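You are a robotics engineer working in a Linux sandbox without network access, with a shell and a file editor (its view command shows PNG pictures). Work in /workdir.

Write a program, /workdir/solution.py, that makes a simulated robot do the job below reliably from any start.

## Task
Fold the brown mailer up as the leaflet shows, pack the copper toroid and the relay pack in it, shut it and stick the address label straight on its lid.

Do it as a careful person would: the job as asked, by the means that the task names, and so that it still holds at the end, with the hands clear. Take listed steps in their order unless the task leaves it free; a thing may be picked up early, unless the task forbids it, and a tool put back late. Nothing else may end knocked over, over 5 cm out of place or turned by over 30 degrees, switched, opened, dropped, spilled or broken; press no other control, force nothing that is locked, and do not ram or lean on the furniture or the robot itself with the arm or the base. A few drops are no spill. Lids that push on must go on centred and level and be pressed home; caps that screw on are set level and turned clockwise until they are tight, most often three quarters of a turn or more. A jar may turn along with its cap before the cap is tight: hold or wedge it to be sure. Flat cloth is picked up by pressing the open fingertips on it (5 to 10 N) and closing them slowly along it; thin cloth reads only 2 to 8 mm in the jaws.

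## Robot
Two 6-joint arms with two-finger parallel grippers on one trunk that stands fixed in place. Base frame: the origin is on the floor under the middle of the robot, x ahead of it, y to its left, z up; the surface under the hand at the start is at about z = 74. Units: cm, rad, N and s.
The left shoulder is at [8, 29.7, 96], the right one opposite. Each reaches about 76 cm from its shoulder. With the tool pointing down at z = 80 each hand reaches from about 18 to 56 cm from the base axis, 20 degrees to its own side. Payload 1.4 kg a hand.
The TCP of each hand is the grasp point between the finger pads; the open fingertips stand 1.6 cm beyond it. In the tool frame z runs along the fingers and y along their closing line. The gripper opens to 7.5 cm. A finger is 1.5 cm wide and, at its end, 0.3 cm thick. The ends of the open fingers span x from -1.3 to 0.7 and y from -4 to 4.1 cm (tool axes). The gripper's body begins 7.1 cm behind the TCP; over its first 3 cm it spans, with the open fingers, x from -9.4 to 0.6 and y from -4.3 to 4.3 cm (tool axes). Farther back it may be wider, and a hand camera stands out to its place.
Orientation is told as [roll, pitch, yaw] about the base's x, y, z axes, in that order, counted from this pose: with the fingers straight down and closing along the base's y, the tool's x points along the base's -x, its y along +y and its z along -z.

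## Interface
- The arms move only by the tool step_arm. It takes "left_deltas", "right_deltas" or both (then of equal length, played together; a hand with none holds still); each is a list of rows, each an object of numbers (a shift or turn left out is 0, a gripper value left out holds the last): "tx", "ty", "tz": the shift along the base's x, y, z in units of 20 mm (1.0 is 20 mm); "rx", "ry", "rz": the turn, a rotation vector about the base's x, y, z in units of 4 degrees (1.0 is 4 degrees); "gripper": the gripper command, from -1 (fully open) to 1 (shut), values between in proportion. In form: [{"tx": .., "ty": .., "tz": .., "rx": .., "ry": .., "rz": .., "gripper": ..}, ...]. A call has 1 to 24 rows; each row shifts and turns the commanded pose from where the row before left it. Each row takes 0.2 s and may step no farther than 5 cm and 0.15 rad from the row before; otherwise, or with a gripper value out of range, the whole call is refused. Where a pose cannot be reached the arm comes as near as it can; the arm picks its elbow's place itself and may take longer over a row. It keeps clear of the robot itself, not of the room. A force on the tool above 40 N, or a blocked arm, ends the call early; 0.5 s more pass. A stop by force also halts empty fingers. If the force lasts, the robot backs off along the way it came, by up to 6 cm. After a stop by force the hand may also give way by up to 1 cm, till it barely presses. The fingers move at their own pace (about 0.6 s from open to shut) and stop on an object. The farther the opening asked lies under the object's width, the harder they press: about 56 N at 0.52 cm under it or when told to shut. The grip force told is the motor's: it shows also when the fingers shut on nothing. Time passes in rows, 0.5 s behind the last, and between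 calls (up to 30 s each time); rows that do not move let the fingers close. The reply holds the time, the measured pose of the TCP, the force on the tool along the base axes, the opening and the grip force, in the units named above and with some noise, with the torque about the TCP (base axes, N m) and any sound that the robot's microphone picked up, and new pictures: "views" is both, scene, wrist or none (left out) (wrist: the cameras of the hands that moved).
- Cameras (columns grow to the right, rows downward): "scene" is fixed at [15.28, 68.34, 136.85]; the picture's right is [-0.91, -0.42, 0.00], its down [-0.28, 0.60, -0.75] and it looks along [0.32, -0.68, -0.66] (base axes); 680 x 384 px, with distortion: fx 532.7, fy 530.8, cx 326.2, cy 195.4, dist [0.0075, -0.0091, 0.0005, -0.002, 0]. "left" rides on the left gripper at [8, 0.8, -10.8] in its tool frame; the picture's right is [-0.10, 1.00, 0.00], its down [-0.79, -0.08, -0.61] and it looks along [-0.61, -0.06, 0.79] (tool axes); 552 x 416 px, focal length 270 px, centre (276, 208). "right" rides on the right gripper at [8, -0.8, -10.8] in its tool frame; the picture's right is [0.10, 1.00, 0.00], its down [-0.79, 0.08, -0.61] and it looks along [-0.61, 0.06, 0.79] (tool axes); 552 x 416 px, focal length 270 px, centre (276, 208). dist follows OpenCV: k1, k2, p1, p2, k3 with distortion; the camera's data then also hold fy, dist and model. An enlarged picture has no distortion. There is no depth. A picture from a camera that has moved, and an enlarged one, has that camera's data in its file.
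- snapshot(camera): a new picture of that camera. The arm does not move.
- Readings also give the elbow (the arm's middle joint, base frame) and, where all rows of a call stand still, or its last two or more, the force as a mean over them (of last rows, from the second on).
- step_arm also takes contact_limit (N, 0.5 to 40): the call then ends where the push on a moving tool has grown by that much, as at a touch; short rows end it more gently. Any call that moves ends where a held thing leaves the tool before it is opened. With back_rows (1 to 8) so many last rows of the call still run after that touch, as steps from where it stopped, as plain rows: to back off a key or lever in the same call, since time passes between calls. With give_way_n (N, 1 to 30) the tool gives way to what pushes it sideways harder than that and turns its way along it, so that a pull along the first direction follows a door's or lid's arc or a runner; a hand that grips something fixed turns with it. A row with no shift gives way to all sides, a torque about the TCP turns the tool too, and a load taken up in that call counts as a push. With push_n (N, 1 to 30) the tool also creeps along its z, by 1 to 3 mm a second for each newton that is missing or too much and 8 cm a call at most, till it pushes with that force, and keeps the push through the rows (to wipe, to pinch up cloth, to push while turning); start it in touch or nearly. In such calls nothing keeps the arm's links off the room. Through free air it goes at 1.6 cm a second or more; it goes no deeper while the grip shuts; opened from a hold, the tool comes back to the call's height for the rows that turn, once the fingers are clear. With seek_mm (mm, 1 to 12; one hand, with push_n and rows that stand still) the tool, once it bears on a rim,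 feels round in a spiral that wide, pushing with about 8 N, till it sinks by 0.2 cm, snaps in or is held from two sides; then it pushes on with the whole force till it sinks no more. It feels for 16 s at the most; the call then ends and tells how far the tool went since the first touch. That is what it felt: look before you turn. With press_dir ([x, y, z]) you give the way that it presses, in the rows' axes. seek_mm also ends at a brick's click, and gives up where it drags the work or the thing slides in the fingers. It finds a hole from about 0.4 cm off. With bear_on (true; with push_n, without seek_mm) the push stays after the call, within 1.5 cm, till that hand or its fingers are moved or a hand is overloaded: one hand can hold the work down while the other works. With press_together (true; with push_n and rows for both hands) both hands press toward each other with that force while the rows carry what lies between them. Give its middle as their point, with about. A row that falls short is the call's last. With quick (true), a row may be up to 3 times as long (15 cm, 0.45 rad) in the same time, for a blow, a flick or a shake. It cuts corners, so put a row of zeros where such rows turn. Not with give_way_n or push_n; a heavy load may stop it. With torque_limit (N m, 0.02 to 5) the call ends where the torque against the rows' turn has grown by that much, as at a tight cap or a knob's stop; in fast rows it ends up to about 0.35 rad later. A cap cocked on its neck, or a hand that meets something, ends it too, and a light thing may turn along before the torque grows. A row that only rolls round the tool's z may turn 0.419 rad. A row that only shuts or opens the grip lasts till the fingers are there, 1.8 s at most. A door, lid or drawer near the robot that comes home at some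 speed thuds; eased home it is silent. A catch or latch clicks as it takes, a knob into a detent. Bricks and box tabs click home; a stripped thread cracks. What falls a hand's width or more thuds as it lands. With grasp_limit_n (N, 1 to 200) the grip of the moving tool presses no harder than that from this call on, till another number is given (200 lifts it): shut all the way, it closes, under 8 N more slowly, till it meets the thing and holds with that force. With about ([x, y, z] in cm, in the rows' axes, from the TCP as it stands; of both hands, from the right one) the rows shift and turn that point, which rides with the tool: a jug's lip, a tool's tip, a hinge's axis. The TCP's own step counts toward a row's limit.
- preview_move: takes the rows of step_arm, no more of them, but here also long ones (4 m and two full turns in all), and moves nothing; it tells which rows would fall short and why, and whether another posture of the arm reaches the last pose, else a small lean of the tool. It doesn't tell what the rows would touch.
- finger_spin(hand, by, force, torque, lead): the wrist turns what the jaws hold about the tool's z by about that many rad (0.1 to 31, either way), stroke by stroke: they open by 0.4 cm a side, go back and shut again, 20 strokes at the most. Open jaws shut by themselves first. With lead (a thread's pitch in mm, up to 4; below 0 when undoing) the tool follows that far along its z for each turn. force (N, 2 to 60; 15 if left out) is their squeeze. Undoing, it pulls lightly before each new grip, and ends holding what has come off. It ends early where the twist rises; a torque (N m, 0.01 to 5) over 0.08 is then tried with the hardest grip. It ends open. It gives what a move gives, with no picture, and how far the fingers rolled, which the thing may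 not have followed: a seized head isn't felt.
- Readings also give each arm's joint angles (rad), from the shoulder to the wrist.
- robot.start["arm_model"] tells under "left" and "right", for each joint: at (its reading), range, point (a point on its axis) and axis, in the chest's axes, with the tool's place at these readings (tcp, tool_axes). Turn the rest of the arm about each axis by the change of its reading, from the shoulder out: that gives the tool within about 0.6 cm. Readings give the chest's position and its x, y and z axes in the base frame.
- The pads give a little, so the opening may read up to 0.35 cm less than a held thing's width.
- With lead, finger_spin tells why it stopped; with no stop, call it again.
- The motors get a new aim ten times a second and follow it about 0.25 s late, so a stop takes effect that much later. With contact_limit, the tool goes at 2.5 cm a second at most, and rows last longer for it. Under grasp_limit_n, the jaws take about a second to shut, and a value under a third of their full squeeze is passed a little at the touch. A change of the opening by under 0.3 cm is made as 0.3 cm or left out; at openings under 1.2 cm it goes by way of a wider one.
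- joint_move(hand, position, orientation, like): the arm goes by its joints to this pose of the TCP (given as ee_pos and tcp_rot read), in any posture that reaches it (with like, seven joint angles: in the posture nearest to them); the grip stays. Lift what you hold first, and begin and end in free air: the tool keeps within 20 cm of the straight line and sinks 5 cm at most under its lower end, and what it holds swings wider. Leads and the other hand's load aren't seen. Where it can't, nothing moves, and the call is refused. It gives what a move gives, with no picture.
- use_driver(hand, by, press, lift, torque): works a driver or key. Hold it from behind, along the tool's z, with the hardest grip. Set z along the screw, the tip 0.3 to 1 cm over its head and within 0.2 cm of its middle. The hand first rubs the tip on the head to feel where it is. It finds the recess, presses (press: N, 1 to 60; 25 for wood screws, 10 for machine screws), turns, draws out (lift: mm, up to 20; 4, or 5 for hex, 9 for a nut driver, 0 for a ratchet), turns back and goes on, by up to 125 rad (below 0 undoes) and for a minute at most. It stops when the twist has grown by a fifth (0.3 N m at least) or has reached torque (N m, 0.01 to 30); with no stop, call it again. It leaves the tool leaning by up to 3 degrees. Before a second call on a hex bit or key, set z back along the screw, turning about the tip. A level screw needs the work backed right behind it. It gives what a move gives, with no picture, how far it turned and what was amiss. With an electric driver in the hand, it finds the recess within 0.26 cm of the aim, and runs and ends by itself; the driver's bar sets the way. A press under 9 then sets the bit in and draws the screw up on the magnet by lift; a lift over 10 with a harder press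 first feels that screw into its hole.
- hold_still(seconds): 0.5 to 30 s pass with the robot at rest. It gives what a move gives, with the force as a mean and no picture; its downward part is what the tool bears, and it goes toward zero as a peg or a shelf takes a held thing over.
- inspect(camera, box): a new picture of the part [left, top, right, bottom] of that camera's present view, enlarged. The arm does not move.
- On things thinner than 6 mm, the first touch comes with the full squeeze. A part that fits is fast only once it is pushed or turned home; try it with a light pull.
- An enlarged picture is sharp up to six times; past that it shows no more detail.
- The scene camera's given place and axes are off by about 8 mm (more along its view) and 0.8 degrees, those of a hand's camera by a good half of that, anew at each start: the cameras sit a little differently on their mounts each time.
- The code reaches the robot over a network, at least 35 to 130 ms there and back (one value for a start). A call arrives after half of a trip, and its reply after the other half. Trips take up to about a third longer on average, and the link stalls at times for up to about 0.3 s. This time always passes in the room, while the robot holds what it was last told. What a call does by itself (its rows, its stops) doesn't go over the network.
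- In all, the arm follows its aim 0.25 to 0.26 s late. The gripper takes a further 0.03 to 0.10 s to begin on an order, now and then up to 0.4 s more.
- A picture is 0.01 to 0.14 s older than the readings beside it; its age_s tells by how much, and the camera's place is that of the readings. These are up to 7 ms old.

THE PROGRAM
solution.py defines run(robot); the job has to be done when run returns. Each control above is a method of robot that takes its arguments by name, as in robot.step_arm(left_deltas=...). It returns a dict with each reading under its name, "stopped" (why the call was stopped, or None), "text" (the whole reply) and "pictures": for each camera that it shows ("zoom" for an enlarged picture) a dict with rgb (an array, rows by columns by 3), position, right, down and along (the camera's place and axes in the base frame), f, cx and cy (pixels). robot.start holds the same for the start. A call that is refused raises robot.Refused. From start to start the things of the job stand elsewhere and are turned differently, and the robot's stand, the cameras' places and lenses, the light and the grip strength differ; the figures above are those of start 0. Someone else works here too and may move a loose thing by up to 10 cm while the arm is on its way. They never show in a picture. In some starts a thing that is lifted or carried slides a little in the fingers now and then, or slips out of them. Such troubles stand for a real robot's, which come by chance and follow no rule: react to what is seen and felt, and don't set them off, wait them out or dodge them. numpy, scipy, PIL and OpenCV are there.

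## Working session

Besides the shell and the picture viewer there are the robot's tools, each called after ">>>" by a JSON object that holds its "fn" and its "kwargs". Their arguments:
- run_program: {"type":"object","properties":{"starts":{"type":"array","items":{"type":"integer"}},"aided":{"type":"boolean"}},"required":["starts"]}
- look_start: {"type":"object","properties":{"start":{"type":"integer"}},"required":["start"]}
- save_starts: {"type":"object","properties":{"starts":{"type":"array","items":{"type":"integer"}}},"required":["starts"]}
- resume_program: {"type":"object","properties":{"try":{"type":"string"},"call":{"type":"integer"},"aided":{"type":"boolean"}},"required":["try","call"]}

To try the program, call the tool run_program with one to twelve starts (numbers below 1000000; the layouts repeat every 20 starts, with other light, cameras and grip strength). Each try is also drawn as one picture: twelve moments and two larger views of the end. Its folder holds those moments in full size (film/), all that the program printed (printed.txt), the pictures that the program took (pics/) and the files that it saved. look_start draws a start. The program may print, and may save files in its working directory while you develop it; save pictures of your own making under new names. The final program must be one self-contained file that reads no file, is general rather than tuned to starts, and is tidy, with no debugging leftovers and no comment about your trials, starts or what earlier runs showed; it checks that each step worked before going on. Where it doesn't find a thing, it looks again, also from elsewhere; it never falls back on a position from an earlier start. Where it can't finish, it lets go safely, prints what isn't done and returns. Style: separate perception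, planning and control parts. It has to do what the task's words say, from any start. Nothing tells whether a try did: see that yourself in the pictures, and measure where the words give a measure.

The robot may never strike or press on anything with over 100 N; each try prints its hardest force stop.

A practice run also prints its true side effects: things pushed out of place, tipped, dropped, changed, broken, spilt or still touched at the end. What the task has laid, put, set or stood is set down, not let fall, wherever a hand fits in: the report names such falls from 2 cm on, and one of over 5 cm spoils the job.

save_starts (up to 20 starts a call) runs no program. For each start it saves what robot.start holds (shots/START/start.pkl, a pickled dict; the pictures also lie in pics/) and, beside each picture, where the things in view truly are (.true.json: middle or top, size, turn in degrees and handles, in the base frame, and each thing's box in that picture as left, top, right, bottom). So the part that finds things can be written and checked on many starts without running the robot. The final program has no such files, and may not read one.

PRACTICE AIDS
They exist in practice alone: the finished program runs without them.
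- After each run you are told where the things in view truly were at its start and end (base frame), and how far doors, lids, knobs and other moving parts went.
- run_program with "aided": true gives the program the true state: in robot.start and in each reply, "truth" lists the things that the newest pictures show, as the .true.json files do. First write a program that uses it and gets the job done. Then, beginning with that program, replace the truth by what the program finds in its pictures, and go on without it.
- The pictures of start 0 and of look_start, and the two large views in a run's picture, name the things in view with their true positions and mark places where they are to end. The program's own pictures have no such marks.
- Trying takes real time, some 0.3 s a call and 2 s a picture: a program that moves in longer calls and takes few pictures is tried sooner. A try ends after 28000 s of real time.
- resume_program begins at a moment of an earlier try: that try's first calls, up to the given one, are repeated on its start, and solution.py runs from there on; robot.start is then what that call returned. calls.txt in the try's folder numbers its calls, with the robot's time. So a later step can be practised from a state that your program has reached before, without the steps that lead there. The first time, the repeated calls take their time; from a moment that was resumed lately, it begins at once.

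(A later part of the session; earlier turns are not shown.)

```bash
cd /workdir && wc -l src/* && python3 su.py 135 && cat src/60_job.py
```

```text
   182 src/00_head.py
    91 src/10_mailer.py
   208 src/20_belief.py
   203 src/21_survey.py
   219 src/22_tracking.py
   144 src/30_reach.py
   118 src/32_routes.py
   210 src/35_strokes.py
   359 src/36_pushes.py
   180 src/37_places.py
   177 src/38_things.py
   223 src/40_control.py
   205 src/45_watching.py
   348 src/50_folding.py
   162 src/55_things.py
   239 src/60_job.py
  3268 total
== 120 t430 real664 cpu176 | calibr@21 | cleari@47 | cleari@71 | cleari@90 | front@94 mv 13 | front@127 23 | front@144 79 | back@157 <<there is no room for the hands>> | back@164 <<there is no room for the hands>> | back@171 <<there is no room for the hands>> | back@178 <<there is no room for the hands>> | back@185 <<there is no room for the hands>> | back@192 <<there is no room for the hands>> | back@199 <<there is no room for the hands>> | back@206 <<there is no room for the hands>> | back@213 <<there is no room for the hands>> | back@220 <<back: it did not work out in several tries>>
== 121 t1373 real1887 cpu285 | calibr@20 | cleari@44 | cleari@64 | front@68 mv mv | front@122 | front@141 13 | front@158 22 | front@176 78 | back@189 mv | back@239 | rbe@260 90 | lbe@281 84 | lfe@305 89 | rfe@322 87 | back@342 | rroll@358 | rroll@391 | relay@423 | conten@450 | copper@456 <<the copper toroid slipped from the fingers>> | conten@477 | copper@483 | conten@514 | rg@520 87 | lg@542 90 | tuck@564 55 | lid@585 mv <<something is in the hand's way>> 8 | lid@648 mv <<no room to slide the mailer>> 8 | lid@655 mv <<no room to slide the mailer>> 8 | lid@662 mv <<no room to slide the mailer>> 8 | lg@669 <<there is no room for the hands>> 78 | lg@676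 <<there is no room for the hands>> 78 | lid@683 mv <<no room to slide the mailer>> 8 | lid@690 <<lid: it did not work out in several tries>>
== 123 t1126 real1483 cpu143 | calibr@16 | cleari@42 | cleari@67 | front@71 mv | front@104 5 | front@121 17 | front@141 79 | back@154 | back@193 mv | rbe@227 90 | lbe@251 89 | lfe@270 89 | rfe@289 87 | back@307 | rroll@326 | rroll@360 | relay@392 | conten@419 | copper@425 | conten@449 | rg@455 87 | lg@475 91 | tuck@500 58 | lid@520 <<something is in the hand's way>> 28 | lid@563 mv <<no room to slide the mailer>> 28 | lid@570 mv <<no room to slide the mailer>> 28 | lid@577 mv <<no room to slide the mailer>> 28 | lid@584 mv <<no room to slide the mailer>> 28 | lid@591 <<lid: it did not work out in several tries>>
== 124 t1735 real2257 cpu404 | calibr@19 | cleari@47 | cleari@71 | front@75 mv <<a move fell short>> | front@107 mv 10 | front@138 <<a move fell short>> 11 | front@156 20 | front@172 79 | back@185 mv mv <<a move fell short>> | back@214 mv <<a move fell short>> | back@243 | back@281 mv | rbe@314 mv mv mv mv mv mv mv mv mv mv <<there is no room for the hands>> | rbe@457 90 | lbe@479 86 | lfe@498 88 | rfe@519 89 | back@538 | rroll@560 <<the right wall's tab did not click>> | rroll@596 | rroll@630 <<the left wall's tab did not click>> | rroll@663 | relay@695 | conten@722 | copper@728 | conten@756 | rg@762 mv 88 | lg@795 89 | tuck@815 56 | lid@836 mv <<no room to slide the mailer>> | lid@843 mv <<no room to slide the mailer>> | lid@850 mv <<no room to slide the mailer>> | lid@857 mv <<no room to slide the mailer>> | lg@864 <<there is no room for the hands>> 72 | lg@871 <<there is no room for the hands>> 72 | lg@878 <<there is no room for the hands>> 72 | lg@885 mv <<no room to slide the mailer>> 72 | lg@892 <<left wing: it did not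 work out in several tries>>
== 125 t1148 real1530 cpu145 | calibr@20 | cleari@42 | cleari@62 | front@66 | front@85 8 | front@100 18 | front@118 77 | back@131 mv | back@180 mv | rbe@212 91 | lbe@235 86 | lfe@255 89 | rfe@272 87 | back@291 | rroll@309 | rroll@340 | relay@372 | conten@391 | copper@397 | conten@423 | rg@429 88 | lg@449 91 | tuck@471 59 | lid@491 91 | label@518 <<the mailer is not where it was>> | label@554 <<a place is out of reach>> | label@561 <<a place is out of reach>> | label@568 <<a place is out of reach>> | label@575 <<a place is out of reach>> | label@582 <<label: it did not work out in several tries>>
== 126 t1497 real1970 cpu285 | calibr@16 | cleari@38 | cleari@64 | cleari@82 | front@86 3 | front@104 5 | front@123 14 | front@143 mv 14 23 | front@176 79 | back@189 mv | back@243 mv | rbe@275 92 | lbe@298 89 | lfe@322 87 | rfe@339 87 | back@360 | rroll@377 | rroll@407 | relay@438 | conten@473 | copper@479 | conten@503 | rg@509 mv 87 | lg@542 90 | tuck@564 57 | lid@586 mv mv <<something is in the hand's way>> 73 | lid@645 91 | label@654 <<the label is not on the lid>> | label@700 <<out of the right arm's reach>> | label@711 <<out of the right arm's reach>> | label@722 <<out of the right arm's reach>> | label@733 <<out of the right arm's reach>> | label@744 <<label: it did not work out in several tries>>
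== 127 t1124 real1417 cpu165 | calibr@18 | cleari@42 | cleari@57 | cleari@78 | front@82 mv mv | front@129 3 | front@148 16 | front@166 22 | front@183 <[185] stopped in row 8 (right hand): the arm was blocked; the commanded pos> <<a hand was stopped>> 21 | front@194 79 | back@207 mv | back@261 | rbe@282 88 | lbe@305 88 | lfe@326 88 | rfe@346 88 | back@366 | rroll@385 <<the right wall's tab did not click>> | rroll@421 <<the right wall's tab did not click>> | back@456 | rroll@472 <<the right wall's tab did not click>> | rroll@508 | rroll@542 | relay@576 <<no room to move the relay pack>> | conten@585 | relay@591 <<there is no room for the hands>> | relay@598 <<there is no room for the hands>> | relay@605 <<there is no room for the hands>> | relay@612 <<there is no room for the hands>> | relay@619 <<relay pack: it did not work out in several tries>>
== 131 t1264 real1759 cpu307 | calibr@21 | cleari@49 | cleari@69 | cleari@90 | front@94 mv mv | front@138 <<a move fell short>> | front@157 mv 3 | front@186 14 | front@205 <[212] stopped in row 2 (right hand): the force on the tool passed its limit> <<a move fell short>> 16 | front@221 81 | back@234 | back@274 | rbe@298 mv -7 87 | lbe@338 88 | lfe@362 87 | rfe@381 87 | back@401 | rroll@418 | rroll@450 | relay@483 | conten@506 | copper@512 | conten@536 | rg@542 88 | lg@562 89 | tuck@583 57 | lid@605 mv <<no room to slide the mailer>> | lid@612 mv <<no room to slide the mailer>> | lid@619 mv <<no room to slide the mailer>> | lid@626 mv <<no room to slide the mailer>> | lid@633 mv <<no room to slide the mailer>> | lg@640 mv <<no room to slide the mailer>> 72 | lg@647 mv <<no room to slide the mailer>> 72 | lg@654 mv <<no room to slide the mailer>> 72 | lg@661 mv <<no room to slide the mailer>> 72 | lg@668 <<left wing: it did not work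 out in several tries>>
== 133 t1523 real1853 cpu190 | calibr@26 | cleari@52 | cleari@76 | cleari@98 | front@102 mv | front@133 5 | front@151 17 | front@171 80 | back@184 | back@223 | rbe@244 90 | lbe@268 86 | lfe@291 88 | rfe@312 88 | back@333 | rroll@351 <<the left wall's tab did not click>> | rroll@384 | rroll@417 mv | relay@463 | conten@489 | copper@495 | conten@522 | rg@528 mv 89 | lg@563 90 | tuck@585 60 | lid@607 91 | label@648 <<the fingers did not get the label>> | label@682 <<the mailer is not where it was>> | label@714 <<the fingers did not get the label>> | label@728 <<there is no room for the hands>> | label@748 <<there is no room for the hands>> | label@757 <<label: it did not work out in several tries>>
== 135 t1079 real1352 cpu137 | calibr@18 | cleari@44 | cleari@61 | cleari@81 | front@85 8 | front@100 18 | front@120 80 | back@133 | back@169 mv | rbe@205 89 | lbe@230 88 | lfe@251 88 | rfe@268 88 | back@286 | rroll@301 | rroll@331 | relay@363 | conten@384 | copper@390 | conten@413 | rg@419 87 | lg@438 91 | tuck@456 57 | lid@475 mv <<something is in the hand's way>> 8 | lid@537 mv <<no room to slide the mailer>> 8 | lid@544 mv <<no room to slide the mailer>> 8 | lid@551 mv <<no room to slide the mailer>> 8 | lid@558 mv <<no room to slide the mailer>> 8 | lid@565 <<lid: it did not work out in several tries>>
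== 137 t1137 real1574 cpu199 | calibr@18 | cleari@46 <<the fingers missed the relay pack>> | cleari@63 | cleari@93 | front@97 mv | front@130 <[137] stopped in row 9 (left hand): the force on the tool passed its limit > <<a hand was stopped>> 5 | front@145 14 | front@165 24 | front@185 79 | back@198 | back@240 mv | rbe@278 89 | lbe@307 89 | lfe@332 87 | rfe@353 88 | back@374 | rroll@394 | rroll@428 | relay@462 | conten@490 | copper@496 | conten@524 | rg@530 mv <<a move fell short>> <<the mailer was not found again>> 42/80 | rg@589 mv <<no room to slide the mailer>> 42/80 | rg@596 mv <<no room to slide the mailer>> 43/80 | lg@603 mv <<no room to slide the mailer>> 0/72 | lg@610 mv <<no room to slide the mailer>> 0/72 | lg@617 mv <<no room to slide the mailer>> 0/72 | lg@624 mv <<no room to slide the mailer>> 0/72 | lg@631 mv <<no room to slide the mailer>> 0/72 | label@638 mv <<no room to slide the mailer>> | label@652 mv <<no room to slide the mailer>> | label@661 mv <<no room to slide the mailer>> | lg@670 <<left wing: it did not work out in several tries>>
== 154 t1560 real2004 cpu194 | calibr@16 | cleari@42 | cleari@65 | front@69 | front@88 14 | front@107 23 | front@126 80 | back@139 | back@177 | rbe@199 55 | rbe@229 85 | lbe@251 88 | lfe@273 87 | rfe@292 88 | back@310 mv | back@340 | rroll@359 | rroll@390 | relay@422 | conten@442 | copper@448 | conten@474 | rg@480 87 | lg@499 84 | tuck@519 mv 59 | lid@554 <<the lid did not go down>> 7 | lid@607 mv <<the lid did not go down>> | lid@677 mv 9 <<the lid did not go down>> 14 | lid@739 mv 12 <<the lid did not go down>> 16 | lid@802 mv 14 <[849] stopped in row 2 (right hand): the arm was blocked; the commanded pos> <<a hand was stopped>> 18 | lid@863 <<lid: it did not work out in several tries>>
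# ---------------------------------------------------------------- the job


class Job:
    """Decides from the state of things what is to be done next."""

    MOST_TRIES = 6

    def __init__(self, robot):
        self.rig = Rig(robot)
        self.belief, self.room = self.rig.belief, self.rig.room
        self.watcher = Watcher(self.rig)
        self.bench = Bench(self.rig, self.watcher)
        self.handling = Handling(self.bench)
        self.tries, self.done, self.parked, self.layout = collections.Counter(), set(), set(), None
        self.moving = []  # the hinges that the present task may move
        self.misses, self.front_was = 0, -90.0  # tries that have not raised the front wall, and its angle before the last
        self.unchecked = False  # whether an item has been handled since the last look into the mailer
        self.peel = None  # the plan by which the label was taken, while it is in the fingers

    def angle(self, name):
        return deg(self.belief.angles[name])

    @property
    def handy(self):
        """Whether the front wall can be gripped."""
        return self.angle("front") > 55 and self.angle("lid") < 66

    def short(self, name, wanted, enough):
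        """Whether a panel needs more folding; after some tries a smaller angle will do."""
        return self.angle(name) < (wanted if self.tries[name] < 3 else enough)

    def next_task(self):
        """The next task's name, what does it, and the hinges that it may move; None when all is done."""
        open_sides = [side for side in ("right", "left") if side + " outer" not in self.watcher.locked]
        if "calibration" not in self.done:
            return "calibration", self.calibrate, []
        if "clearing" not in self.done:
            return "clearing", self.clear_the_way, []
        if len(open_sides) == 2 and self.angle("back") < 9 and self.angle("front") < (70 if self.tries["folding over"] < 3 else 55):
            return "front", self.fold_front, ["front"]
        if len(open_sides) == 2 and ("back" not in self.done or self.angle("back") < 50):
            return "back", self.fold_back, ["back", "lid"]
        for side, end in [(side, "back") for side in open_sides] + [(side, "front") for side in open_sides[::-1]]:
            name = f"{side} {end} ear"
            if self.short(name, 82, 77):
                return name, functools.partial(self.fold_ear, side, end), [end, name]
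        if open_sides and self.angle("back") < (81 if self.tries["uprighting"] < 2 else 0):
            return "uprighting", self.upright_back, ["back"]
        if open_sides:
            return "rolling", functools.partial(self.roll, open_sides), ["back"]
        if self.unchecked:
            return "contents", self.check_contents, []
        for item in ITEMS:
            if item.name not in self.done:
                return item.name, functools.partial(self.pack, item), []
        if self.angle("lid") < 40:
            for side in ("right", "left"):
                if self.short(side + " wing", 82, 79):
                    return side + " wing", functools.partial(self.fold_wing, side), ["lid", side + " wing"]
            if self.short("tuck", 50, 42):
                return "tuck", self.fold_tuck, ["lid", "tuck"]
        if self.angle("lid") < 66:
            return "lid", self.shut, ["lid", "tuck"]
        if self.short("lid", 86, 78):
            return "lid", self.press_lid, ["lid"]
        if "label" not in self.done:
            return "label", self.stick_label, ["lid"]
        if "smoothing" not in self.done:
            return "smoothing", self.smooth_label, ["lid"]
        return None

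    def work(self):
        """Carries out one task after the other, and looks after each what it has achieved."""
        while (task := self.next_task()) is not None:
            name, action, self.moving = task
            self.tries[name] += 1
            if self.tries[name] > self.MOST_TRIES + {"front": 20, "back": 4}.get(name, 0):
                raise Trouble(f"{name}: it did not work out in several tries")
            try:
                action()
                self.bench.release(*HANDS)
                self.room.caution = 0.0
            except Trouble as trouble:
                print(f"{name}: {trouble}")
                self.bench.back_off()
            self.review(self.moving)

    def review(self, hinges):
        """Measures the mailer anew; tries again if that fails."""
        for _ in range(2):
            try:
                return self.watcher.observe(hinges)
            except Trouble as trouble:
                print(f"looking: {trouble}")
                self.bench.back_off()
        return self.watcher.observe(hinges)

    def prepare(self, planner):
        """A planner's plan for the mailer where it lies; first moves it if there is none, or if it lies awkwardly."""
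        goal, home = None, self.layout.home
        for moves in range(10):
            box = self.belief.box
            plan, cost = planner(box), awkwardness(box, home)
            if plan is not None and (cost < 4 or moves > 4 or not self.handy):
                return plan
            goal = best_frame(self.room, home, self.belief.angles, planner) if goal is None else goal
            if plan is not None and (goal is None or cost < awkwardness(goal, home) + 4):
                return planner(box)
            if goal is None:
                break
            self.move(goal)
        raise Trouble("there is no room for the hands")

    def stroke(self, ways):
        """The first of some ways to work on a panel that there is room for, once the mailer lies well."""
        return self.prepare(lambda frame: fitting(self.room, frame, ways(self.belief.angles), self.belief.angles))

    def move(self, goal):
        angles = self.belief.angles
        path = plan_slide(self.room, self.belief.box, goal, angles)
        carry = Carry(self.room, path, angles) if self.handy else None
        if carry is not None and len(carry.path) > 1:
            self.bench.carry(carry)
        else:
            self.bench.slide(Slide(self.room, path, angles))
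        self.review(["front"] if self.angle("front") > 5 else [])

    def calibrate(self):
        self.watcher.calibrate()
        self.done.add("calibration")

    def clear_the_way(self):
        """Chooses where the mailer is to be folded, and moves an item that is in the way or hard to reach from there."""
        for item in set(ITEMS) - set(self.watcher.places):
            self.watcher.search_item(item)
        self.layout = self.layout or Layout(self.room, self.belief.box)
        for item, place in self.watcher.places.items():
            planner = functools.partial(plan_parking, self.room, item, kept_clear=self.layout.covered)
            if item.name not in self.parked and not self.layout.suits(self.room, item, place) and planner(place) is not None:
                self.handling.transfer(item, planner, False)
                self.tries["clearing"] = 0
                return self.parked.add(item.name)
        self.done.add("clearing")

    def fold_front(self):
        self.misses += self.angle("front") < self.front_was + 4
        self.front_was = self.angle("front")
        hands = HANDS if (self.belief.box[1, 3] > -2) == (self.misses // 3 % 2 == 0) else HANDS[::-1]
        fold, *pinch = self.stroke(functools.partial(front_wall_raisings, hands)).chosen
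        if pinch:
            return self.bench.pinch(*pinch, self.misses)
        self.tries["folding over"] += 1
        self.bench.fold_over(fold)

    def fold_back(self):
        wall = self.angle("back")
        if wall < 9:
            self.bench.tilt_base(self.stroke(base_tilts))
        elif wall < 58:
            self.bench.push(self.stroke(lambda angles: itertools.chain(back_wall_pushes(angles, 132), back_wall_pushes(angles, 85) if wall < 25 else ())))
        else:
            self.bench.push(self.stroke(wall_creases), 20)
            self.done.add("back")

    def fold_ear(self, side, end):
        if end == "back":
            self.bench.push(self.stroke(functools.partial(back_ear_pushes, side)), 2)
        else:
            self.bench.swing(self.stroke(functools.partial(front_ear_swings, side)), 2)

    def upright_back(self):
        self.bench.push(self.stroke(back_wall_uprightings), 10)

    def roll(self, sides):
        plan = self.stroke(functools.partial(rolls, sides))
        self.moving += family(plan.hand + " outer")
        self.bench.roll(plan)

    def pack(self, item):
        planner = lambda place, box: plan_packing(self.room, item, place, box, self.belief.angles)
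        if item not in self.watcher.places:
            self.watcher.search_item(item)
        self.prepare(lambda box: planner(self.watcher.places[item], box))
        self.unchecked = True
        self.handling.transfer(item, lambda place: planner(place, self.belief.box), True)
        self.watcher.forget_item(item)

    def check_contents(self):
        inside = self.watcher.contents()
        for item in inside:
            self.watcher.forget_item(item)
        self.done = self.done - {item.name for item in ITEMS} | {item.name for item in inside}
        self.unchecked, self.tries["contents"] = False, 0

    def fold_wing(self, side):
        self.bench.swing(self.stroke(functools.partial(wing_swings, side)), 25)

    def fold_tuck(self):
        self.bench.swing(self.stroke(tuck_swings), 25)

    def shut(self):
        self.bench.shut(self.stroke(shuttings))

    def press_lid(self):
        self.bench.press_lid(*self.prepare(lambda box: lid_press(self.room, box, (0, -2), 13)))

    def stick_label(self):
        if self.peel is None:
            self.watcher.find_label_again()
            takers = [peel for peel in peels() if peel.can_take(self.room, self.watcher.label)]
            plan = self.prepare(lambda box: next((peel for peel in takers if peel.can_lay(self.room, box, self.belief.angles)), None))
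            self.handling.peel(plan)
            self.peel = plan
        frame = self.handling.hover(self.peel)
        if frame is None:
            self.peel = None
            raise Trouble("the fingers did not get the label")
        self.handling.lay(self.peel, frame)
        self.watcher.label_on_lid()
        self.done.add("label")

    def smooth_label(self):
        self.handling.smooth(self.watcher.label_on_lid())
        self.done.add("smoothing")


def run(robot):
    job = Job(robot)
    try:
        job.watcher.find_mounts()
        job.watcher.survey()
        job.work()
        print("The mailer is folded, packed, shut and labelled.")
    except Trouble as trouble:
        print(f"Not done: {trouble}")
        job.bench.back_off()
    with contextlib.suppress(Trouble):
        job.rig.travel(**{hand: rest_pose(hand) for hand in HANDS})
```

```bash
cd /workdir && cat src/50_folding.py
```

```text
# ---------------------------------------------------------------- control: working on the card


class Bench:
    """Both hands at work on the mailer."""

    def __init__(self, rig, watcher):
        self.rig, self.belief, self.room, self.arms = rig, rig.belief, rig.room, rig.arms
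        self.watcher, self.holding = watcher, {}

    def play(self, frame, options=None, **paths):
        self.rig.play({hand: [step.within(frame) for step in path] for hand, path in paths.items()}, **options or {})

    def slide(self, plan):
        """Slides the mailer along a path under the fingertips."""
        self.rig.travel(dict.fromkeys(HANDS, 0), **{hand: raised(tools[0], 3) for hand, tools in plan.tools.items()})
        self.rig.settle(*HANDS, within=0.25, tries=2)
        self.watcher.look(*HANDS)
        self.rig.play({hand: [Step(raised(tools[0], z)) for z in (2, 1.1)] + touch_down(tools[0], plan.PRESS) for hand, tools in plan.tools.items()})
        tips = lambda: np.array([apply(self.arms[hand].tool, FINGERTIP) for hand in HANDS]) * [1, 1, 0]
        held, more = apply(inv(self.belief.box), tips()), np.zeros((2, 3))
        pull = lambda way: plan.PRESS * (plan.DRAG * way / max(np.linalg.norm(way), 0.5) - Z)
        self.rig.play({hand: [Step(b, force=pull((b - a)[:3, 3])) for a, b in zip(tools, tools[1:])] for hand, tools in plan.tools.items()})
        for _ in range(3):
            lags = apply(plan.path[-1], held) - tips()
            self.note("slid", "left", lags=lags[:, :2].ravel(), right=self.rig.reply["right_wrist_force"])
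            if np.linalg.norm(lags, axis=1).max() < 0.6:
                break
            more = more * (np.sum(more * lags, 1, keepdims=True) > 0) + np.clip(lags, -0.8, 0.8)
            self.rig.play({hand: [Step(plan.tools[hand][-1], force=pull(lag) + extra)] * 2 for hand, lag, extra in zip(HANDS, lags, more)})
        (u, v, _), (x, y, _) = held[1] - held[0], np.diff(tips(), axis=0)[0]
        turn = math.atan2(y, x) - math.atan2(v, u)
        self.belief.put(level(*(tips().mean(0) - rot(Z * turn) @ held.mean(0))[:2], turn), 0.8, 4)
        self.let_go(HANDS, 3)

    def carry(self, plan):
        """Slides the mailer along a path by its front wall."""
        hand, grip = plan.hand, plan.grip
        self.take_hold(hand, grip, **{OTHER[hand]: rest_pose(OTHER[hand])})
        self.rig.play({hand: [Step(frame @ grip.tool) for frame in plan.path[1:]]})
        self.rig.settle(hand, within=0.2, tries=2)
        self.belief.put(plan.path[-1], 0.6, 3)
        self.holding[hand] = (plan.path[-1], grip)
        self.release(hand)

    def tip(self, hand, frame, own=(0, 0, TIP)):
        """Where a point of the tool is, in the mailer's frame."""
        return apply(inv(frame) @ self.arms[hand].tool, own)

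    def stand_on(self, hand, frame, start, at, press):
        """Touches down gently; returns the press to ask for so that the force read comes to the wanted one."""
        gentle = press - 7
        self.play(frame, **{hand: touch_down(start, gentle, at)})
        return float(np.clip(press + gentle - self.rig.reply[hand + "_wrist_force"][2], gentle, press + 2))

    def pinch(self, plan, attempt):
        """Shuts the fingers of one hand on a panel's edge, from try to try a little differently, and raises it."""
        hand, name, other = plan.hand, plan.edge.name, OTHER[plan.hand]
        self.rig.travel({hand: OPEN}, **{hand: self.belief.box @ raised(plan.start(), 3.5), other: rest_pose(other)})
        self.watcher.look(hand)
        frame, angle = self.belief.box, self.belief.angles[name] * (self.belief.angles[name] > rad(4))
        start, at = plan.start(angle, attempt), plan.standing if angle else plan.middle
        self.rig.go(speed=1, **{hand: frame @ raised(start, 0.7 + plan.edge.length * math.sin(angle))})
        self.rig.settle(hand, within=0.1)
        if angle:
            self.rig.go(speed=0.5, **{hand: frame @ raised(start, 0.7)})
        press = self.stand_on(hand, frame, start, at, plan.TRIES[attempt % len(plan.TRIES)][2])
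        self.play(frame, plan.SQUEEZE, **{hand: [Step(start, 6.0, -Z * press, at)] * 5})
        path = plan.rolling(start, plan.FIRST_ROLL * np.arange(1, 5) / 4, press + 2)
        self.play(frame, plan.SQUEEZE, **{hand: path})
        self.note("catch", hand, attempt=attempt, press=press, squeeze=self.rig.reply[hand + "_finger_force"])
        if self.arms[hand].opening < plan.WIDTH + 0.4 or self.rig.reply[hand + "_finger_force"] < 4:
            self.open_pinch(hand, frame, path[-1])
            raise Trouble("the fingers did not catch the edge")
        path = plan.rolling(start, np.r_[plan.FIRST_ROLL, np.linspace(plan.FIRST_ROLL, plan.roll, 9)], press + 2)
        self.play(frame, plan.SQUEEZE, **{hand: path})
        self.rig.robot.hold_still(seconds=10)
        self.note("rolled", hand)
        self.open_pinch(hand, frame, path[-1])
        self.belief.expect(name, deg(angle) + 11, 8)

    def open_pinch(self, hand, frame, last):
        self.play(frame, **{hand: [Step(last.target, width, last.force * share, last.at)
                                   for width, share in ((last.width, 0.6), (OPEN, 0.5), (OPEN, 0.4), (OPEN, 0))]})
        self.play(frame, dict(grasp_limit_n=200), **{hand: [Step(raised(last.target, z)) for z in (0.5, 1.5, 3)]})
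        self.belief.nudged(0.5, 2)

    def fold_over(self, plan, end=143, dwell=8):
        """Pushes a raised panel over to an angle, so that its crease takes a set."""
        hand, holder, edge, frame = plan.hand, OTHER[plan.hand], plan.edge, self.belief.box
        start = self.belief.angles[edge.name]
        depth = min(plan.DEPTH, edge.length * math.sin(start) - 0.3)
        self.rig.travel(dict.fromkeys(HANDS, 0), **{hand: frame @ plan.tool(start, -1.5, 1.0), holder: frame @ plan.hold.approach})
        path = [Step(plan.tool(start, depth * k, beyond)) for k, beyond in ((0, 0.9), (1, 0.9), (1, 0.7), (1, 0.4), (1, 0.1))]
        path += [Step(plan.tool(start, depth), force=-edge.out * push) for push in (1.5, 3)]
        self.play(frame, **{hand: path, holder: plan.hold.taking()})
        self.holding[holder] = (frame, plan.hold)
        angles = np.r_[np.arange(deg(start) + 5, 55, 5), np.arange(max(60, deg(start) + 5), end, 9), end]
        extra = 0.0
        for part in np.split(angles, np.searchsorted(angles, [65, 100, 130])):
            path = [Step(plan.tool(rad(a), np.interp(a, [45, 85], [depth, plan.DEPTH])),
                         force=edge.direction(rad(a + 90)) * edge.moment / (edge.length - plan.DEPTH)
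                         - edge.out * (np.interp(a, [30, 70], [3, 0]) + extra * math.sin(rad(a))) - Z * np.interp(a, [140, 175], [0, 5]))
                    for a in part]
            if path:
                self.play(frame, **{hand: path})
                lag = self.tip(hand, frame, plan.corner) - apply(path[-1].target, plan.corner)
                extra += 1.5 * (lag @ edge.out) * (part[-1] > 80)
                self.note("at", hand, angle=part[-1], lag=lag)
        self.rig.robot.hold_still(seconds=dwell)
        path = [Step(plan.tool(rad(a), plan.DEPTH)) for a in np.arange(end - 14, 75, -14)]
        self.play(frame, **{hand: path + [Step(pose(edge.out * 0.5 * k + Z * 0.9 * k) @ path[-1].target) for k in (1, 2, 3)]})
        self.belief.nudged(0.2, 1)
        self.belief.expect(edge.name, 0.56 * end, 7)

    def take_hold(self, holder, hold, widths=None, **goals):
        """Brings the holding hand to its hold, unless it is there already; the other hand goes to its goal."""
        widths = dict(widths or {})
        there = holder in self.holding and gap(self.holding[holder][1].tool, hold.tool)[0] < 0.1
        self.release(*goals, *[] if there else [holder])
        if not there:
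            widths[holder], goals[holder] = hold.width, self.belief.box @ hold.approach
        if goals:
            self.rig.travel(widths, **goals)
        if not there:
            self.rig.settle(holder, within=0.15, tries=2)
            self.watcher.look(holder)
            self.take_down(holder, hold)
        if OTHER[holder] in widths:
            self.rig.settle(OTHER[holder], within=0.25, tries=2)
            self.watcher.look(OTHER[holder])

    def take_down(self, holder, hold):
        """Takes the holding hand from its approach to its hold."""
        self.holding[holder] = (self.belief.box, hold)
        self.play(self.belief.box, **{holder: hold.taking()})
        self.belief.nudged(0.2, 1.5)
        if isinstance(hold, FrontGrip):
            self.belief.expect("front", 89, 2)

    def release(self, *hands):
        """Takes these hands off the mailer, if they hold it."""
        held = {hand: self.holding.pop(hand) for hand in hands if hand in self.holding}
        for part in (lambda hold: hold.loosening(), lambda hold: hold.leaving()):
            paths = {hand: [step.within(frame) for step in part(hold)] for hand, (frame, hold) in held.items() if part(hold)}
            if paths:
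                self.rig.play(paths)
        for _, hold in held.values():
            if isinstance(hold, FrontGrip) and not self.watcher.locked:
                self.belief.expect("front", deg(hold.wall), 4)

    def reach_in(self, plan):
        first = plan.stages[0]
        self.play(self.belief.box, **{plan.hand: [Step(plan.drawn_back(first, share)) for share in (0.75, 0.5, 0.3, 0.15, 0, 0)]})

    def push(self, plan, dwell=0):
        first = plan.stages[0]
        self.take_hold(OTHER[plan.hand], plan.hold, {plan.hand: first.width}, **{plan.hand: self.belief.box @ plan.drawn_back(first)})
        self.reach_in(plan)
        self.sweep(plan)
        self.come_back(plan, dwell)

    def swing(self, plan, dwell):
        """Creases a panel by gripping it and turning it about its hinge."""
        hand, (first, gripped) = plan.hand, plan.stages[:2]
        self.take_hold(OTHER[hand], plan.hold, {hand: first.width}, **{hand: self.belief.box @ plan.drawn_back(first)})
        self.reach_in(plan)
        self.play(self.belief.box, **{hand: [plan.step(gripped)] * 4})
        self.note("gripped", hand)
        if self.arms[hand].opening < 0.1:
            raise Trouble(f"the fingers missed the {plan.panel}")
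        self.sweep(plan, 1, feedback=plan.panel.endswith("wing"))
        self.come_back(plan, dwell)
        self.release(OTHER[hand])
        self.belief.nudged(0.5, 2)

    def roll(self, plan):
        """Raises a side wall, rolls its strip over the ears and presses the tab home."""
        side, holder, s = plan.hand, OTHER[plan.hand], SIDES[plan.hand]
        axes = plan.stages[0].axes
        under = lambda out, height=0.0: placed(axes, vec(s * (19.2 + out), -2.6, 0.9 + height), tip_corner(axes, -Z))
        self.take_hold(holder, plan.hold, {side: 0}, **{side: self.belief.box @ under(3.5, 2)})
        frame, grip = self.belief.box, self.holding[holder][1]
        own = lambda steps: [step.within(inv(frame) @ self.holding[holder][0]) for step in steps]
        self.play(frame, **{holder: own(grip.rocking((1.5, 3.5, 5.5, 7.5, 9, 9))),
                            side: [Step(under(3.5, height)) for height in (1.5, 1, 0.6, 0.3, 0.1, 0)]})
        self.rig.settle(*HANDS, within=0.15, tries=2)
        self.play(frame, **{side: [Step(under(out)) for out in (2.6, 1.7, 0.8, 0)]})
        self.note("under", side)
        self.play(frame, **{holder: own(grip.rocking((7.5, 5.5, 3.5, 1.5, 0)) + [Step(grip.tool, force=grip.force)]),
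                            side: [plan.step(stage) for stage in plan.between(*plan.stages[:2], 0.7)]})
        self.sweep(plan, 1, feedback=False)
        self.note("curled", side)
        self.belief.nudged(0.4, 1.5)
        self.seat_tab(side, frame, plan.stages[-1].axes)
        for part in ("outer", "top", "inner", "front ear", "back ear"):
            self.belief.expect(f"{side} {part}", 89.5, 1)
            self.watcher.locked.add(f"{side} {part}")
        self.belief.expect("front", 88, 3)

    def seat_tab(self, side, frame, axes):
        """Squeezes a rolled wall and strokes it downward until its tab clicks."""
        astride, clicks = lambda z: placed(axes, vec(SIDES[side] * 8.4, 0, z), (0, 0, TIP)), self.rig.clicks
        self.play(frame, **{side: [Step(astride(1.6), 1.7)] * 2 + [Step(astride(1.9), 0)] * 4})
        for squeeze in (6, 7.5, 10, 12):
            self.play(frame, dict(grasp_limit_n=squeeze), **{side: [Step(astride(1.9), 0)] * 6})
            self.note("light", side)
            if self.arms[side].opening < 0.6:
                break
            self.play(frame, **{side: [Step(astride(z), 0, -Z * squeeze * k) for z, k in ((1.6, 0.3), (1.3, 0.6), (1, 0.9), (0.7, 1.2), (0.7, 1.2))]})
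            self.note("stroked", side)
            self.play(frame, dict(grasp_limit_n=200), **{side: [Step(astride(1.2), 0)] + [Step(astride(1.2), 1.6)] * 3})
            if self.rig.clicks > clicks:
                break
            self.play(frame, **{side: [Step(astride(1.9), 1.6)] * 2 + [Step(astride(1.9), 0)] * 4})
        self.play(frame, dict(grasp_limit_n=200), **{side: [Step(astride(1.4) @ pose(-Z * back), 3) for back in (0, 0, 1, 3, 5, 7)]})
        if self.rig.clicks == clicks:
            raise Trouble(f"the {side} wall's tab did not click")

    def shut(self, plan):
        """Leads the creased tuck in behind the front wall and presses the lid down."""
        hand, holder = plan.hand, OTHER[plan.hand]
        self.take_hold(holder, plan.hold, {hand: plan.WIDE}, **{hand: self.belief.box @ plan.approach})
        frame = self.belief.box
        try:
            self.play(frame, **{hand: plan.bending})
            self.note("wedged", hand)
            self.keep_to(hand, frame, plan.leaning)
            self.note("leaned", hand)
            self.release(holder)
            self.keep_to(hand, frame, plan.leading)
            self.note("led", hand)
            self.play(frame, **{hand: plan.pressing})
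            self.note("pressed", hand)
            if self.tip(hand, frame, plan.pressing[-1].at)[2] > HEIGHT + 1.1:
                raise Trouble("the lid did not go down")
            self.rig.robot.hold_still(seconds=30)
            for name in ("lid", "tuck", "left wing", "right wing"):
                self.belief.expect(name, 90, 3)
        finally:
            self.belief.nudged(0.5, 2)
            self.let_go([hand], 3, OPEN)
            self.rig.rise(hand, TABLE_Z + 19)

    def press_lid(self, hand, hold):
        """Holds the lid down until its crease has taken a set."""
        self.rig.travel({hand: 0}, **{hand: self.belief.box @ raised(hold.tool, 4.5), OTHER[hand]: rest_pose(OTHER[hand])})
        self.play(self.belief.box, **{hand: [Step(raised(hold.tool, z), force=-Z * 3) for z in (3.5, 2.7, 2, 1.5)] + hold.taking()})
        self.rig.robot.hold_still(seconds=30)
        self.note("pressed", hand)
        self.play(self.belief.box, **{hand: hold.leaving()})
        self.belief.expect("lid", 87, 4)

    def keep_to(self, hand, frame, path):
        """Plays a path bit by bit, pushing the harder the farther the fingers trail it."""
        more = np.zeros(3)
        for first in range(0, len(path), 2):
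            part = path[first:first + 2]
            for _ in range(4):
                self.play(frame, **{hand: [Step(step.target, step.width, step.force + more, step.at) for step in part]})
                part = part[-1:]
                lag = apply(part[0].target, part[0].at) - self.tip(hand, frame, part[0].at)
                more = more + Push.GAIN * lag
                if np.linalg.norm(lag) < 0.25:
                    break
            self.note("kept", hand, lag=lag, more=more)
            if np.linalg.norm(lag) > 0.9:
                raise Trouble("something is in the hand's way")

    def tilt_base(self, plan):
        """Creases the flat back wall so far that a finger gets under the tuck, and lifts it over; one hand always holds the base."""
        hand, holder = plan.hand, OTHER[plan.hand]
        self.take_hold(hand, plan.grip, {holder: 0}, **{holder: self.belief.box @ plan.hold.approach})
        frame, grip = self.holding[hand]
        self.take_down(holder, plan.hold)
        self.play(frame, **{hand: grip.lifting(np.linspace(0, plan.tilt, 14)[1:])})
        self.rig.robot.hold_still(seconds=8)
        self.note("tilted", hand)
        self.play(frame, **{hand: grip.lifting(np.linspace(plan.tilt, 24, 7)[1:])})
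        self.release(holder)
        self.play(frame, **{hand: grip.lifting(np.linspace(24, 0, 7)[1:])})
        self.play(frame, **{hand: [Step(grip.tool, force=grip.force)] * 2})
        self.belief.expect("back", 22, 6)
        self.belief.nudged(0.4, 2)
        self.take_hold(holder, plan.push.hold)
        self.note("handed", holder)
        self.push(plan.push)

    def act(self, plan, stages, more=np.zeros(3), then=()):
        """Takes the working hand through these stages of a push, and the holding hand along if it has to tilt the mailer."""
        paths = {plan.hand: [step.within(self.belief.box) for step in [plan.step(stage, more) for stage in stages] + list(then)]}
        if "tilt" in stages[0].angles:
            frame, grip = self.holding[OTHER[plan.hand]]
            paths[OTHER[plan.hand]] = [step.within(frame) for step in grip.lifting([stage.angles["tilt"] for stage in stages])]
        self.rig.play(paths)

    def sweep(self, plan, first=0, feedback=True):
        """Carries out a push from one of its stages on; the holding hand stays down."""
        hand, frame = plan.hand, self.belief.box
        more = np.zeros(3)
        for a, b in zip(plan.stages[first:], plan.stages[first + 1:]):
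            stages = plan.between(a, b)
            for _ in range(1 + plan.CORRECTIONS):
                self.act(plan, stages, more)
                lag = apply(plan.step(b).target, plan.tip(b)) - self.tip(hand, frame, plan.tip(b))
                more, stages = more + plan.GAIN * feedback * lag, [b]
                more *= min(1.0, 5 / (np.linalg.norm(more) + 1e-9))
                if (abs(lag @ plan.normal(b)) < 0.45 and np.linalg.norm(lag) < 0.8) or not feedback:
                    break
            self.note("at", hand, angles=np.array(list(b.angles.values())), lag=lag, more=more)

    def come_back(self, plan, dwell):
        """Lets the crease take its set, and follows the panel back."""
        hand, frame = plan.hand, self.belief.box
        if dwell:
            self.rig.robot.hold_still(seconds=dwell)
        self.note("pushed", hand)
        stages = plan.stages[-1:] + plan.returns
        self.act(plan, [stage for a, b in zip(stages, stages[1:]) for stage in plan.between(a, b, 2.0)])
        self.play(frame, **{hand: [Step(plan.drawn_back(stages[-1], share)) for share in (0, 0.2, 0.5, 1)]})
        self.belief.nudged(0.2, 1)
        for name, angle in stages[-1].angles.items():
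            if name in HINGES and abs(rad(angle) - self.belief.angles[name]) > rad(3):
                self.belief.expect(name, angle, 8)

    def let_go(self, hands, height, width=None):
        goals = {hand: self.arms[hand].goal for hand in hands}
        self.rig.play({hand: [Step(goal, force=-Z * press) for press in (4, 0)] + [Step(raised(goal, z), width) for z in (0.5, 1.5, height)]
                       for hand, goal in goals.items()})

    def back_off(self):
        """After trouble: lets go of whatever the hands hold or press on, and draws them back."""
        card = cKDTree(apply(self.belief.box, mailer_points(self.belief.angles)))
        for hand in sorted(HANDS, key=lambda hand: hand in self.holding):
            arm = self.arms[hand]
            try:
                if hand in self.holding:
                    self.release(hand)
                elif card.query(apply(arm.tool, FINGERTIP))[0] < 3 or apply(arm.tool, FINGERTIP)[2] < TABLE_Z + 3:
                    width = min(max(arm.opening + 1.5, 2.5), OPEN)
                    self.rig.play({hand: [Step(arm.tool @ pose(-Z * back), width) for back in (0, 0.3, 1, 2.5, 4, 5.5)]}, grasp_limit_n=200)
                self.rig.grip(hand, arm.width)
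            except Trouble:
                self.rig.reset_command(hand)
        self.belief.nudged(0.8, 4)

    def note(self, *_, **__):
        pass
```

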